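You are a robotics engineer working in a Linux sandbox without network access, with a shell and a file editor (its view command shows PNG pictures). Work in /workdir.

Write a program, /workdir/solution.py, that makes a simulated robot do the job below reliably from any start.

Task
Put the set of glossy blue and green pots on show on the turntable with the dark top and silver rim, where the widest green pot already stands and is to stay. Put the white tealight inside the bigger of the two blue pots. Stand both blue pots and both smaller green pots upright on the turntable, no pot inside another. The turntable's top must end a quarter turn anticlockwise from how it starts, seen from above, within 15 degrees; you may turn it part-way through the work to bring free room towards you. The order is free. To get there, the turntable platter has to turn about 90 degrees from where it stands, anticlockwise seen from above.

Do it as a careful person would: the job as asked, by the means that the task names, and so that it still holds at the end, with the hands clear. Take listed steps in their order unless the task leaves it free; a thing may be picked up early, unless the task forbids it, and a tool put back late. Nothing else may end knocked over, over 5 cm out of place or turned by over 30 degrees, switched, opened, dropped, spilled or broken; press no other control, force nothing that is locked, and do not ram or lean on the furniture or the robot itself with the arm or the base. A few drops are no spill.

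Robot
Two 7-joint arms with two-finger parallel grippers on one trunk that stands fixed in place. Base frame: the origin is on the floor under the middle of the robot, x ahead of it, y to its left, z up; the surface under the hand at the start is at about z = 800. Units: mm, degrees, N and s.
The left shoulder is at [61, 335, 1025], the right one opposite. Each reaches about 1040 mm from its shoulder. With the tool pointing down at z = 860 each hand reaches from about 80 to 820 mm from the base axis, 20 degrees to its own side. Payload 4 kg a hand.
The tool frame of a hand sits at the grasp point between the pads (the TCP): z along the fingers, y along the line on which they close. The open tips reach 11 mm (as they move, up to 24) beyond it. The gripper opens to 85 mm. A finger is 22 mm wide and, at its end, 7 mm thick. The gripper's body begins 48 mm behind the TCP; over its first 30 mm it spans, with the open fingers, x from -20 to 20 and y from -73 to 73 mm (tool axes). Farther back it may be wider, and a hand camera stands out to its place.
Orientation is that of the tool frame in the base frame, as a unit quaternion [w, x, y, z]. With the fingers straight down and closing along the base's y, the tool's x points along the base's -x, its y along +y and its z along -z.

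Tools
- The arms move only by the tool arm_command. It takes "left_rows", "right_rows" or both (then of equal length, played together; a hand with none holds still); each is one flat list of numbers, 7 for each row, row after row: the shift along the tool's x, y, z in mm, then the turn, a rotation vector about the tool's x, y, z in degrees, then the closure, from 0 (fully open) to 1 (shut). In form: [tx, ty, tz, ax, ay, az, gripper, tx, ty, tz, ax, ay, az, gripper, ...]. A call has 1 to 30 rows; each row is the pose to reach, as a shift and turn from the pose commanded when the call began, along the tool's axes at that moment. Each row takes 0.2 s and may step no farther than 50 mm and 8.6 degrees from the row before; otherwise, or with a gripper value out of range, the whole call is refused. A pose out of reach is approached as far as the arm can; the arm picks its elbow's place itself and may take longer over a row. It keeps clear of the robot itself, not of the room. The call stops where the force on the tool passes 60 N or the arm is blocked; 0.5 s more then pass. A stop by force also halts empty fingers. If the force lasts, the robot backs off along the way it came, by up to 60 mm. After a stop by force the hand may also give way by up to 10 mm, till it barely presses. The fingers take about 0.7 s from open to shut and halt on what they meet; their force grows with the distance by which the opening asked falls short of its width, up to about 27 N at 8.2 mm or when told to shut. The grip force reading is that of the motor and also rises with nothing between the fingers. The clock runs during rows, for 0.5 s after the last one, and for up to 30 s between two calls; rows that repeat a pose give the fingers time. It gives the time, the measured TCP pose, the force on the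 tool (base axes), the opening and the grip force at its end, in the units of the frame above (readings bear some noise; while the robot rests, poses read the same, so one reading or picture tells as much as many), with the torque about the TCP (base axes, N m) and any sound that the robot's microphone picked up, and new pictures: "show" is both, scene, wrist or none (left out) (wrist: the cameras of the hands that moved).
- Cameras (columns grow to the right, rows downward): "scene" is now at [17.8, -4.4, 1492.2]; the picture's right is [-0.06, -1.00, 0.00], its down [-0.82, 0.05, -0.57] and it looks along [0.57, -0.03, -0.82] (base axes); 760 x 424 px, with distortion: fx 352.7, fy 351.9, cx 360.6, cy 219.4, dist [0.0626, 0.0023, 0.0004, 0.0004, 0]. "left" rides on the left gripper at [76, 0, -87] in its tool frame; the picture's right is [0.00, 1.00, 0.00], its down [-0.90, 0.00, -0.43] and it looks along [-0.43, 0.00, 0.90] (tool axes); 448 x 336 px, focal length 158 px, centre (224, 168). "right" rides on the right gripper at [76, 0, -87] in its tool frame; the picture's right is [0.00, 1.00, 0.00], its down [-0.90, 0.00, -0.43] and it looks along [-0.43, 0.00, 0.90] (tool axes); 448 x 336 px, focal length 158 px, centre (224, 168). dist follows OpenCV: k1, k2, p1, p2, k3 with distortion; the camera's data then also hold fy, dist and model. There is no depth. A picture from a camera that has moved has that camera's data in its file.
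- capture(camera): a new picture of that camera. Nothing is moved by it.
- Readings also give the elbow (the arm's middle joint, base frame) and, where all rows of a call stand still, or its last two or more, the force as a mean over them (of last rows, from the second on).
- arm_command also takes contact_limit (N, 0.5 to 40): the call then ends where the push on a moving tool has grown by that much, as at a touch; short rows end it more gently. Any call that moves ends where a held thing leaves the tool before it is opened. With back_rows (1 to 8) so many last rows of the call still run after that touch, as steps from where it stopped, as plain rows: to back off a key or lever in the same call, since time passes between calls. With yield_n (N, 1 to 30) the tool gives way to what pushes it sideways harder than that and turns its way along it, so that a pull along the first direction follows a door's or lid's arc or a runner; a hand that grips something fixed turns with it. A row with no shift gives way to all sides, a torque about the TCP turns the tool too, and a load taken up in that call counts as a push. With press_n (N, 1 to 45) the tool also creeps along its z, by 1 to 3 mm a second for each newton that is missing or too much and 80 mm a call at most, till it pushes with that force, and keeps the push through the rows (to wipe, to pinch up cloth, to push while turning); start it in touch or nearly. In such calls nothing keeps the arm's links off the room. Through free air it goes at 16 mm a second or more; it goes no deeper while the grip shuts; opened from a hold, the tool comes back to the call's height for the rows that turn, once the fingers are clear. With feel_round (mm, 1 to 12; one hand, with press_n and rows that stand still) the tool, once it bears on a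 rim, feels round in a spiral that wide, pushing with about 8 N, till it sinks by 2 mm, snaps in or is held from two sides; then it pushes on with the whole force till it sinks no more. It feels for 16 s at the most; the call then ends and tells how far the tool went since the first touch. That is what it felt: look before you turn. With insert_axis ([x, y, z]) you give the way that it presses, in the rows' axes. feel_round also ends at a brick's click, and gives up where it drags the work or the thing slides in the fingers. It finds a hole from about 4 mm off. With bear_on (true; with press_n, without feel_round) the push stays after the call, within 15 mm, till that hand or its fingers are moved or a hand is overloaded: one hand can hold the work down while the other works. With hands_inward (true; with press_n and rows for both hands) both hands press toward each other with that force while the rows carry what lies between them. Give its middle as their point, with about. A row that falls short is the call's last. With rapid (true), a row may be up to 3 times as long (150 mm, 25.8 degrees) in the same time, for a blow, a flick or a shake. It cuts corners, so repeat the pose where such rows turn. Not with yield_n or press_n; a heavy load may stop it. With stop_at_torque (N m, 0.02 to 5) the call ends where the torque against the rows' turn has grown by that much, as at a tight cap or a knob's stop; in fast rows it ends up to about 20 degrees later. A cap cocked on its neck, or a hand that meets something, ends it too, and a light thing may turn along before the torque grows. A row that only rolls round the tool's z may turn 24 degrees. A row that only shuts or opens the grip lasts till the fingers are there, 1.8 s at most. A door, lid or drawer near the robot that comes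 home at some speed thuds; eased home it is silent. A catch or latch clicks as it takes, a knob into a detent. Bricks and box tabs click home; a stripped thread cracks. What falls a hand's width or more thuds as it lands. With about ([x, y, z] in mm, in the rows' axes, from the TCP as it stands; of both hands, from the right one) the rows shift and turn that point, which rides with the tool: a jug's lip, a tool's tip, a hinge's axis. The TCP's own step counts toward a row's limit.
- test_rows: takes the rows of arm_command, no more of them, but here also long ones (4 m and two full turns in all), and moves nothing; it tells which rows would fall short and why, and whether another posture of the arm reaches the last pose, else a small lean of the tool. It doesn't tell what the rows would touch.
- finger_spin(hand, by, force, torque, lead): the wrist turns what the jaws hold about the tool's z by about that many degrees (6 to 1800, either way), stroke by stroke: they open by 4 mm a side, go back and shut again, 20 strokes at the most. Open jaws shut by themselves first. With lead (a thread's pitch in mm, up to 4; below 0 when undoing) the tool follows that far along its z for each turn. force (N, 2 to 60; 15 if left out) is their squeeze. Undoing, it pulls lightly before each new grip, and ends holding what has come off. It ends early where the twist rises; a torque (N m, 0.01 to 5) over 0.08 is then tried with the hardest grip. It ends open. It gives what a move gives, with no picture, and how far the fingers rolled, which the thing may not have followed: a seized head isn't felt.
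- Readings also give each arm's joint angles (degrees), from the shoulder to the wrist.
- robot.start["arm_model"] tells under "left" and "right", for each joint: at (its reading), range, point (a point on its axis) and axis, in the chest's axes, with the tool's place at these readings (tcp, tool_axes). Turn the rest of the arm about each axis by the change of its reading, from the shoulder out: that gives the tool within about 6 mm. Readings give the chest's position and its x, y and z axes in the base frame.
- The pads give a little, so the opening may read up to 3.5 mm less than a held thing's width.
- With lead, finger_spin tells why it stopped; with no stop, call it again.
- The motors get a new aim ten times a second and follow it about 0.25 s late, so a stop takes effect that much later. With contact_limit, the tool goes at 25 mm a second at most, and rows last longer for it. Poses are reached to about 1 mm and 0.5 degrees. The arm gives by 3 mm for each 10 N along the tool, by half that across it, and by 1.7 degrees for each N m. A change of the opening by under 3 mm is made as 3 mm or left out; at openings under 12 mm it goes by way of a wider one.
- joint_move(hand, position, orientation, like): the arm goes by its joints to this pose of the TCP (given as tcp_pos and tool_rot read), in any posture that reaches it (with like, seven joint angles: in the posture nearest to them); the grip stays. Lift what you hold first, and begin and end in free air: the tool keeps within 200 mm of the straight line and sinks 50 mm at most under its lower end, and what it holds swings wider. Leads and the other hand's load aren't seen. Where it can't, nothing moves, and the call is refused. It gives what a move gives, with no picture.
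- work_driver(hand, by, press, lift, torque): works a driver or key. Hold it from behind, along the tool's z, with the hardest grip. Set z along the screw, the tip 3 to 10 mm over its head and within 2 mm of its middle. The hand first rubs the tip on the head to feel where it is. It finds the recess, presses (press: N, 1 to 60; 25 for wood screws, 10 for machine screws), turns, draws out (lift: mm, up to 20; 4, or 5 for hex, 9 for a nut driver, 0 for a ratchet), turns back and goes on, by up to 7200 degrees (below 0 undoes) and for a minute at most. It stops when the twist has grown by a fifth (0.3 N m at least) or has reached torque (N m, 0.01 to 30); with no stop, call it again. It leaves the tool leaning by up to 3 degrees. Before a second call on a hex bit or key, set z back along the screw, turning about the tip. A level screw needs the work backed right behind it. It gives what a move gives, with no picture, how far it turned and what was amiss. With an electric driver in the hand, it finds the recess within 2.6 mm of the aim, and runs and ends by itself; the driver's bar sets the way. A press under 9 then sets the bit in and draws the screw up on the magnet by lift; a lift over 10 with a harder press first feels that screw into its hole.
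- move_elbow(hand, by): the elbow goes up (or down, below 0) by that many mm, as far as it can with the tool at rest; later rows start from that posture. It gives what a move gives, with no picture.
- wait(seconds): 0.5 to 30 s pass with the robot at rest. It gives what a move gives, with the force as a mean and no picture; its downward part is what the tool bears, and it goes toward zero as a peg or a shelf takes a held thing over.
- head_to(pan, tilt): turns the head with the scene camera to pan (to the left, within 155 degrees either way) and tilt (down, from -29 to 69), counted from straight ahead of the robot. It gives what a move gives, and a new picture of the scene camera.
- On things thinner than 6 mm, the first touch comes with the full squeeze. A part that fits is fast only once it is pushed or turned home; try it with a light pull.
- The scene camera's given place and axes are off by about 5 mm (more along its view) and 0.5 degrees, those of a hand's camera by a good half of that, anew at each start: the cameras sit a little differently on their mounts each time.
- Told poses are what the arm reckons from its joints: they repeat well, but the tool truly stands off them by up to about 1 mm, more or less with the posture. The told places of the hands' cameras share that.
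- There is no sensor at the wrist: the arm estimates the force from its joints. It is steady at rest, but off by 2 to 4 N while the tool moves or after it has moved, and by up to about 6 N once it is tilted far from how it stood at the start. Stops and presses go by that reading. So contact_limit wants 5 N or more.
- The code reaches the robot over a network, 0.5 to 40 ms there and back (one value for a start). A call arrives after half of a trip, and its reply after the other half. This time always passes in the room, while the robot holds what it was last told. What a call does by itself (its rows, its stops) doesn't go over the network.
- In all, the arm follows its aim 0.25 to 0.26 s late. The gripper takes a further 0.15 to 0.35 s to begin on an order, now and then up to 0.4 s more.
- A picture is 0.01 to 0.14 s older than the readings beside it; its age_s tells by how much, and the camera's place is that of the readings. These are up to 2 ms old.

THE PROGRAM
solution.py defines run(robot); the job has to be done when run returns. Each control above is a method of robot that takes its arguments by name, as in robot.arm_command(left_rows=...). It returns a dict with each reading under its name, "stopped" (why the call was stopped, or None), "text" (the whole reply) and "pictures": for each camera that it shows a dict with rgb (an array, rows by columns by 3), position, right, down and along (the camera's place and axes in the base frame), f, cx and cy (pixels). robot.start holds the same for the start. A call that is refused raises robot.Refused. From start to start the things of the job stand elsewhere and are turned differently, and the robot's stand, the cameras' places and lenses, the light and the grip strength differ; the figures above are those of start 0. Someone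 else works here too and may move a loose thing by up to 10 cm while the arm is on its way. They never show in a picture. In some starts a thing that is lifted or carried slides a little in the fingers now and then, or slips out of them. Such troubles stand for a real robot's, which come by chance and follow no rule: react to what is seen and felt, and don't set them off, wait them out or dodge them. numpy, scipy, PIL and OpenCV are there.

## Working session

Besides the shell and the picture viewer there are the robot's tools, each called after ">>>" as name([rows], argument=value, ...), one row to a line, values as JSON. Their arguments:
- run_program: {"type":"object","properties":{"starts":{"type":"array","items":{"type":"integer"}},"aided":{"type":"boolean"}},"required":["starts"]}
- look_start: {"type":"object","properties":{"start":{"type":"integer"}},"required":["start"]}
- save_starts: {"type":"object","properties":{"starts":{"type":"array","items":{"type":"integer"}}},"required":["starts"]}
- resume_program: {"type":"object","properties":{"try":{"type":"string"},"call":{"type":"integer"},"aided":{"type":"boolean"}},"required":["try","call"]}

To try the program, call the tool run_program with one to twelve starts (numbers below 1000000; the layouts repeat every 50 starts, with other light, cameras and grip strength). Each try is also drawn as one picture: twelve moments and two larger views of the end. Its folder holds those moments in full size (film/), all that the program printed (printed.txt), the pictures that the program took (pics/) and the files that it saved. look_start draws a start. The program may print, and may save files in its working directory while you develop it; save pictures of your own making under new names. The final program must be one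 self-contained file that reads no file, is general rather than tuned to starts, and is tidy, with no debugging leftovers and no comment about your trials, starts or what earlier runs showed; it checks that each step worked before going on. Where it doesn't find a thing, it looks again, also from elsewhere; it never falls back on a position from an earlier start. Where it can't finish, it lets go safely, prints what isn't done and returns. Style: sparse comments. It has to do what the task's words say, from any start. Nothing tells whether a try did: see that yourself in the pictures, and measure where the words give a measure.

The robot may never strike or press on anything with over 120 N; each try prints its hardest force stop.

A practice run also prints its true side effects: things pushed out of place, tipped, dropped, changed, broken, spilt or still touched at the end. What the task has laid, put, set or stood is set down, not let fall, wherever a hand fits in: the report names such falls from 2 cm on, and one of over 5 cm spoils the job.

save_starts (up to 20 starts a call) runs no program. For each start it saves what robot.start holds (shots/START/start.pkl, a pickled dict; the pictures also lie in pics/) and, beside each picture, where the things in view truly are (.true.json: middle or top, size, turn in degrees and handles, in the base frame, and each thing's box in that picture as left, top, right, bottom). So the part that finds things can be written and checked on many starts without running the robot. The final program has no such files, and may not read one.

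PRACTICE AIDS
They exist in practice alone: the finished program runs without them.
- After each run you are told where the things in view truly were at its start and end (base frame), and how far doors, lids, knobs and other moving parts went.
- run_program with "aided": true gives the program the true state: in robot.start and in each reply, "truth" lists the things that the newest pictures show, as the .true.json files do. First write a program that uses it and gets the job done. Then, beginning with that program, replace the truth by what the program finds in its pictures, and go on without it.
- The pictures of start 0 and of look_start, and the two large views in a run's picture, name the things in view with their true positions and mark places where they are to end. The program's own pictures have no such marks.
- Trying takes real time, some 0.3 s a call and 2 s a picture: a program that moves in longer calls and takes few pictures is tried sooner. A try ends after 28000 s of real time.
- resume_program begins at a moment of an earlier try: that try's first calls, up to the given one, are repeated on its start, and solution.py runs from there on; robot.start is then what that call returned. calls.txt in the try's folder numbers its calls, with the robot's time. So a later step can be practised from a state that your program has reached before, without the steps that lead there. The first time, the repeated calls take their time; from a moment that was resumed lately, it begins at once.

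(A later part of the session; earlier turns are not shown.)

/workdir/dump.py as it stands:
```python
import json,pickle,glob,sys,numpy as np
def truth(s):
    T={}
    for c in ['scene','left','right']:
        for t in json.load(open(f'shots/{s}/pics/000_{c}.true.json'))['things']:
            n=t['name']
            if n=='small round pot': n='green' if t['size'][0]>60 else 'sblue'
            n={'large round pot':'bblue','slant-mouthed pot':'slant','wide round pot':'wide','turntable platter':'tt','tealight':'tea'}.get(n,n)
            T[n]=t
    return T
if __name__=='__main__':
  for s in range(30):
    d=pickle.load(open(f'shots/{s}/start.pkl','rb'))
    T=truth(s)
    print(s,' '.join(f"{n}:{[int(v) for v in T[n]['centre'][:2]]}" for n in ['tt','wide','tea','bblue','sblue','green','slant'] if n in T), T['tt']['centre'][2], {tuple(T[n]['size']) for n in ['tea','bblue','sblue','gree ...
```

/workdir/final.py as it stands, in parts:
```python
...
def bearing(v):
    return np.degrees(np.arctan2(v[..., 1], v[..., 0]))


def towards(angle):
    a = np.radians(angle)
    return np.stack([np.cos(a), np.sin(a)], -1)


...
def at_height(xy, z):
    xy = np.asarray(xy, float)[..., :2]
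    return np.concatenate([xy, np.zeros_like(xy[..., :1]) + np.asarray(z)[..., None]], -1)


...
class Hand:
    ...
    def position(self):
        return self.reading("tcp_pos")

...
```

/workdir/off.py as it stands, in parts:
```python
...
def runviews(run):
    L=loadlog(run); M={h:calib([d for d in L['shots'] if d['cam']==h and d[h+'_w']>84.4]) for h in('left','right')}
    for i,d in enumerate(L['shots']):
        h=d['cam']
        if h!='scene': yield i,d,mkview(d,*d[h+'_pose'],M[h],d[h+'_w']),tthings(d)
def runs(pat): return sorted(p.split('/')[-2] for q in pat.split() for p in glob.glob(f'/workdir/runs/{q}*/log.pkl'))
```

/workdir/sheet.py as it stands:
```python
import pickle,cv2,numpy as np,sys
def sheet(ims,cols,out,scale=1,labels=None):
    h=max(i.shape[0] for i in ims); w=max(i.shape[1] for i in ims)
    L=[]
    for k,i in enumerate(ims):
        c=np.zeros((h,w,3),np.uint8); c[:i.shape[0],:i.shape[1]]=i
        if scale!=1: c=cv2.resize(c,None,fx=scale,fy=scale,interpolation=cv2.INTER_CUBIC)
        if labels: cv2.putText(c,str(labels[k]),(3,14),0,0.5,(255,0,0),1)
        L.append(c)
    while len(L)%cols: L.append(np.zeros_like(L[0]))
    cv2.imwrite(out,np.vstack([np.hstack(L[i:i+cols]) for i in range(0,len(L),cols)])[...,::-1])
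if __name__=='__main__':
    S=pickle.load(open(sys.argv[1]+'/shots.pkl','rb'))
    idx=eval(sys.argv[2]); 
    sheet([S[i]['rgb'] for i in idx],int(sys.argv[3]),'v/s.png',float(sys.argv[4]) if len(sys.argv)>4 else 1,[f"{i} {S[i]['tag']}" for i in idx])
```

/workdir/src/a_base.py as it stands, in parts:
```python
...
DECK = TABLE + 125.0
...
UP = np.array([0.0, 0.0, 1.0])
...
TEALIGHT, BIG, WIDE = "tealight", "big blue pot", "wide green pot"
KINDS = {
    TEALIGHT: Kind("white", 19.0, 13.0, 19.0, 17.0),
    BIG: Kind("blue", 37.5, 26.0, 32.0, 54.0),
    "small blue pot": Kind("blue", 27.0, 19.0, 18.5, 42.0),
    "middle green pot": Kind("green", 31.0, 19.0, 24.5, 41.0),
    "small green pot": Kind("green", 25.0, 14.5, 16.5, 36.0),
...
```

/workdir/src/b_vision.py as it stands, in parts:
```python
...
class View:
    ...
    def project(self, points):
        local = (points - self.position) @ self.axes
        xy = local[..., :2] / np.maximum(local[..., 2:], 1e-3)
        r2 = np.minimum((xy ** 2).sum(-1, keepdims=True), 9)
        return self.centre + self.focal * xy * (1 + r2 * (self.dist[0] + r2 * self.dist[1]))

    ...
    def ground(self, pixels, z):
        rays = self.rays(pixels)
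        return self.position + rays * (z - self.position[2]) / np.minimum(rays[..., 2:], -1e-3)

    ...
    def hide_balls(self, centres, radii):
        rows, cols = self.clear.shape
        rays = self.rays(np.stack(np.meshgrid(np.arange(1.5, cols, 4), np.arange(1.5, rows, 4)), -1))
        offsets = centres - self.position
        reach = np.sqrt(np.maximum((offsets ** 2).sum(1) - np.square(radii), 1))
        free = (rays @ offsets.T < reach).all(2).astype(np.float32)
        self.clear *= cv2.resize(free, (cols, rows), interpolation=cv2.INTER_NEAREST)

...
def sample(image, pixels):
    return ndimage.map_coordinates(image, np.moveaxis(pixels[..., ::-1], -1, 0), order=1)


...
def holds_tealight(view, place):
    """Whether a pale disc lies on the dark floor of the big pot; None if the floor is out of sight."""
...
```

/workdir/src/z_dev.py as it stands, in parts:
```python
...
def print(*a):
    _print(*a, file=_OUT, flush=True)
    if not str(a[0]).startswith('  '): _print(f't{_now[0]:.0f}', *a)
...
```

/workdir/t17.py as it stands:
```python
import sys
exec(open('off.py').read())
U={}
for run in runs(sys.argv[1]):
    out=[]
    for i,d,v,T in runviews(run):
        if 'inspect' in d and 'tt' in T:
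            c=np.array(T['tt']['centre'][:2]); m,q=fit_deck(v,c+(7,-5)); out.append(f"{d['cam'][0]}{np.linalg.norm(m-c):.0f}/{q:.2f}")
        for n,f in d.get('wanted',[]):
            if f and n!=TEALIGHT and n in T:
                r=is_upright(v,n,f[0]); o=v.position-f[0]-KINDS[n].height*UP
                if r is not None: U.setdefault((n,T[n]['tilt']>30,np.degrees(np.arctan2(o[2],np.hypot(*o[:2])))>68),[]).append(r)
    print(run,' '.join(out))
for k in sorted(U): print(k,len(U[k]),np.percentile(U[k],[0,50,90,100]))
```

View /workdir/v/s.png

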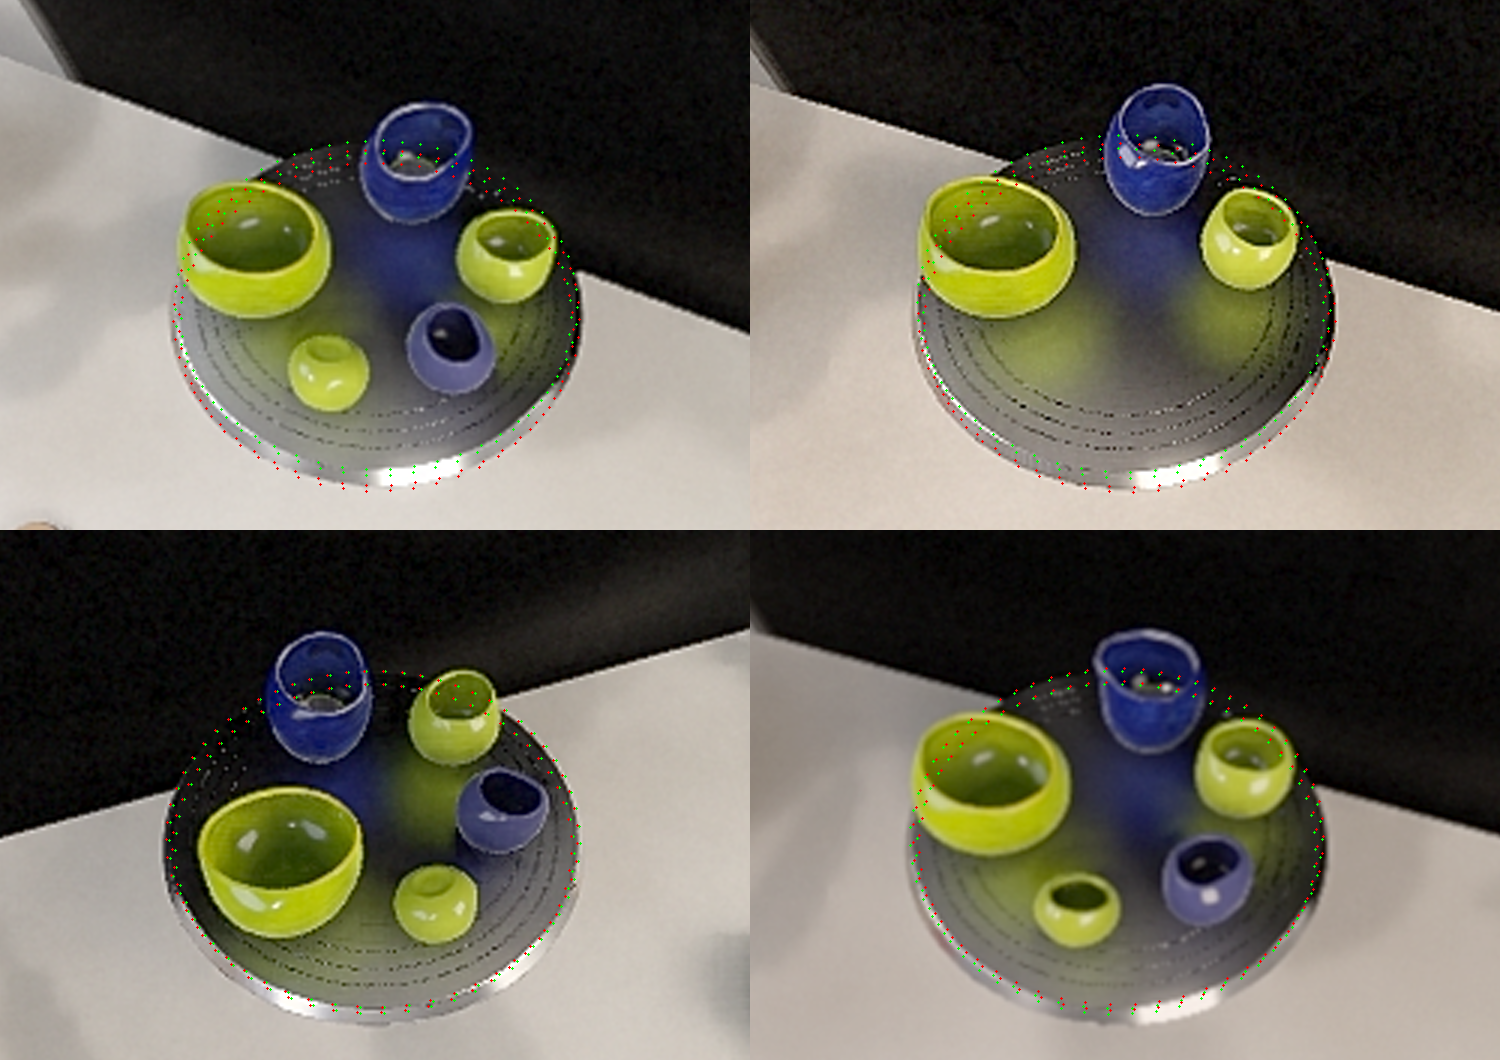

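```bash
cd /workdir; cat > t19.py <<'EOF'
import sys
exec(open('off.py').read())
ims=[]
for run in runs('011 012'):
  V=[(i,d,v,T) for i,d,v,T in runviews(run) if 'inspect' in d]
  for k in (0,-1):
    i,d,v,T=V[k]; c=np.array(T['tt']['centre'][:2])
    a=bearing(v.position[:2]-c)+np.arange(-180,180,0.5); r=np.arange(100,175,0.5)
    px=v.project(at_height(c+r[:,None,None]*towards(a),DECK))
    im=np.stack([sample(v.rgb[...,j],px) for j in range(3)],-1); im=np.clip(im**0.7*200,0,255).astype(np.uint8)
    im[int((144.5-100)*2),::6]=(255,0,0)
    low=v.ground(v.project(at_height(c+144.5*towards(a),DECK-11)),DECK)[:,:2]-c
    for j in range(0,720,6): im[int((np.linalg.norm(low[j])-100)*2),j]=(0,255,0)
    ims.append(im)
sheet(ims,2,'v/s.png')
EOF
python3 t19.py
```

```text
(no output)
```

View /workdir/v/s.png

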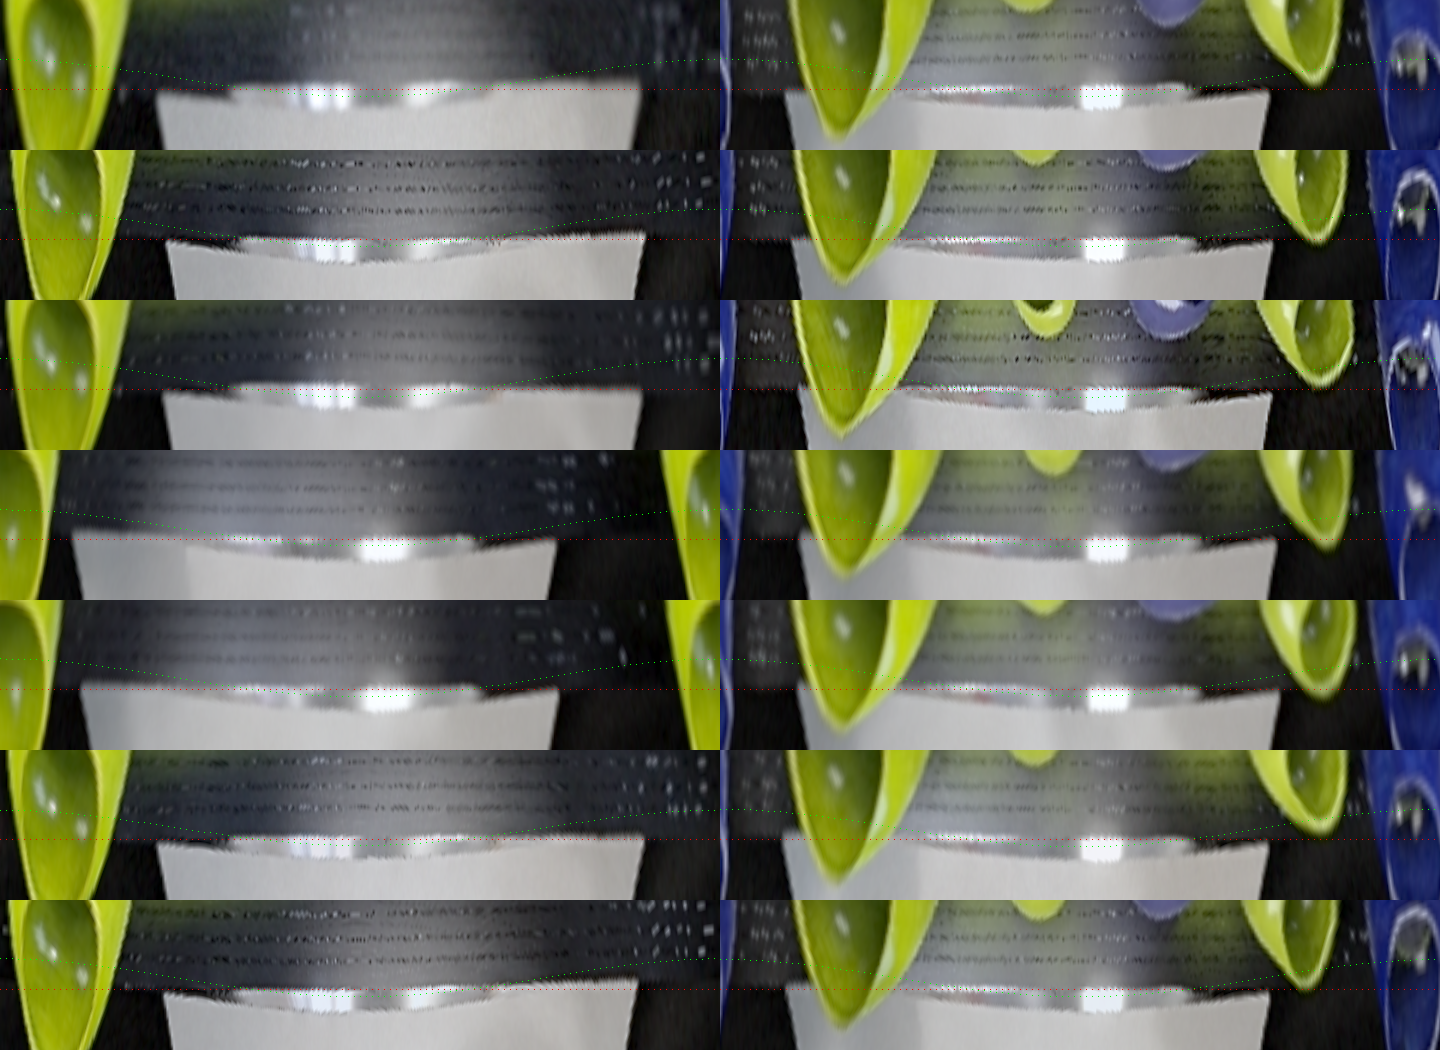

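```bash
cd /workdir; for d in 24 27 30; do sed -i "s/heights = np.repeat(\[DECK, DECK - [A-Z_0-9]*\]/heights = np.repeat([DECK, DECK - $d]/" src/b_vision.py; echo $d; python3 t17.py "011 012" | head -7; done
```

```text
24
011_start0 l6/0.54 l5/0.47 r0/0.49 r1/0.36 r2/0.34 r1/0.35 l2/0.44 r1/0.34
012_start1 l2/0.52 r3/0.46 r2/0.45 r1/0.36 r2/0.36 r2/0.37 r2/0.35 l3/0.45 r1/0.34
012_start11 l5/0.54 l4/0.47 r1/0.44 r10/0.39 r2/0.38 r2/0.38 l1/0.44 r11/0.36
012_start2 r1/0.49 r1/0.45 r6/0.45 l2/0.44 r1/0.38 r1/0.36 l3/0.45 r1/0.36
012_start3 r2/0.55 r2/0.50 r1/0.49 r1/0.39 r0/0.39 r2/0.38 l2/0.44 r1/0.36
012_start4 l3/0.54 r4/0.49 r3/0.48 r3/0.35 r3/0.37 r3/0.36 l1/0.48 r3/0.34
012_start5 l3/0.54 r2/0.51 r1/0.50 l2/0.46 r3/0.35 r2/0.35 l2/0.48 l2/0.48 r11/0.34
27
011_start0 l4/0.54 l4/0.47 r0/0.50 r1/0.37 r2/0.35 r1/0.36 l2/0.45 r1/0.35
012_start1 l2/0.52 r3/0.47 r2/0.46 r2/0.37 r2/0.37 r2/0.37 r2/0.36 l2/0.46 r1/0.35
012_start11 l2/0.54 l3/0.47 r1/0.46 r12/0.38 r1/0.39 r2/0.40 l1/0.45 r11/0.36
012_start2 r2/0.49 r2/0.46 r5/0.45 l3/0.45 r1/0.38 r1/0.37 l3/0.46 r1/0.37
012_start3 r2/0.55 r2/0.51 r2/0.50 r1/0.39 r0/0.39 r2/0.39 l2/0.45 r1/0.37
012_start4 l4/0.53 r4/0.49 r3/0.49 r3/0.36 r3/0.37 r3/0.37 l1/0.48 r2/0.35
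012_start5 l2/0.55 r2/0.52 r1/0.51 l3/0.47 r3/0.37 r3/0.36 l3/0.49 l2/0.48 r2/0.35
30
011_start0 l5/0.53 l5/0.48 r0/0.50 r0/0.37 r2/0.36 r1/0.37 l2/0.46 r1/0.36
012_start1 l2/0.53 r3/0.48 r2/0.47 r1/0.39 r2/0.38 r2/0.39 r2/0.37 l3/0.46 r2/0.36
012_start11 l2/0.55 l3/0.47 r1/0.47 r2/0.38 r1/0.39 r2/0.41 l0/0.45 r2/0.37
012_start2 r2/0.50 r1/0.47 r2/0.46 l3/0.46 r1/0.39 r1/0.38 l3/0.46 r1/0.37
012_start3 r1/0.55 r2/0.51 r3/0.49 r1/0.40 r0/0.40 r2/0.39 l2/0.46 r1/0.38
012_start4 l1/0.53 r4/0.49 r2/0.50 r3/0.37 r3/0.38 r3/0.38 l1/0.48 r2/0.36
012_start5 l3/0.56 r2/0.53 r1/0.51 l3/0.48 r2/0.37 r3/0.37 l3/0.50 l2/0.50 r2/0.36
```

```bash
cd /workdir; for d in 33; do sed -i "s/heights = np.repeat(\[DECK, DECK - [A-Z_0-9]*\]/heights = np.repeat([DECK, DECK - $d]/" src/b_vision.py; echo $d; python3 t17.py "011 012" | head -7; done
cat > t20.py <<'EOF'
import sys
exec(open('off.py').read())
U={}
for run in runs(sys.argv[1]):
    for i,d,v,T in runviews(run):
        for n,f in d.get('wanted',[])[:1]:
            if f and n==BIG and n in T:
                inside=TEALIGHT in T and np.linalg.norm(np.array(T[TEALIGHT]['centre'])-T[BIG]['centre'])<22
                o=v.position-f[0]-KINDS[n].height*UP
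                if d[d['cam']+'_w']<60: v.hide_balls(d[d['cam']+'_pose'][0][None]+22*d[d['cam']+'_pose'][1][:,2],22.)
                print(run[4:],i,'tealight' if inside else ('?' if TEALIGHT not in T else 'none'),round(np.degrees(np.arctan2(o[2],np.hypot(*o[:2])))),holds_tealight(v,f[0]),end=' | ')
    print()
EOF
python3 t20.py "011 012"
```

```text
33
011_start0 l3/0.53 l5/0.47 r0/0.51 r0/0.37 r2/0.37 r1/0.37 l2/0.46 r1/0.36
012_start1 l2/0.52 r3/0.49 r2/0.47 r1/0.39 r2/0.38 r2/0.40 r1/0.38 l2/0.48 r1/0.36
012_start11 l2/0.55 l3/0.48 r1/0.47 r2/0.39 r0/0.40 r1/0.41 l0/0.45 r2/0.37
012_start2 r1/0.51 r1/0.47 r2/0.46 l3/0.47 r1/0.39 r1/0.38 l3/0.46 r1/0.38
012_start3 r1/0.56 r2/0.51 r2/0.50 r1/0.40 r0/0.40 r2/0.40 l2/0.47 r1/0.38
012_start4 l1/0.53 r4/0.49 r3/0.51 r3/0.37 r3/0.39 r3/0.38 l1/0.49 r2/0.37
012_start5 l2/0.55 r2/0.54 r1/0.51 l3/0.48 r3/0.38 r3/0.37 l3/0.50 l2/0.50 r2/0.36
start0 7 none 87 False | start0 8 none 59 None | start0 9 tealight 85 True | start0 10 tealight 73 True | start0 11 tealight 79 True | start0 12 tealight 86 True | start0 13 tealight 77 True | 
start1 4 none 83 False | start1 5 none 82 False | start1 6 none 80 False | start1 7 none 81 False | start1 11 none 86 False | start1 12 none 58 None | start1 13 tealight 84 True | start1 14 tealight 74 True | start1 15 tealight 79 True | start1 16 tealight 86 True | start1 17 tealight 78 True | 
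start11 11 none 88 False | start11 12 none 61 False | start11 13 tealight 87 True | start11 14 tealight 50 True | start11 15 tealight 55 True | start11 16 tealight 67 True | start11 17 tealight 54 True | 
start2 7 none 83 False | start2 8 none 58 None | start2 9 tealight 83 True | start2 10 tealight 64 True | start2 11 tealight 69 True | start2 12 tealight 81 True | start2 13 tealight 68 True | 
start3 7 none 82 False | start3 8 none 56 None | start3 9 tealight 83 True | start3 10 tealight 67 True | start3 11 tealight 73 True | start3 12 tealight 87 True | start3 13 tealight 71 True | 
start4 7 none 83 False | start4 8 none 61 False | start4 9 tealight 88 True | start4 10 tealight 50 True | start4 11 tealight 54 True | start4 12 tealight 67 True | start4 13 tealight 53 True | 
start5 7 none 82 False | start5 8 none 57 False | start5 9 tealight 83 True | start5 10 tealight 62 True | start5 11 tealight 66 True | start5 12 tealight 80 True | start5 13 tealight 66 True | 
```

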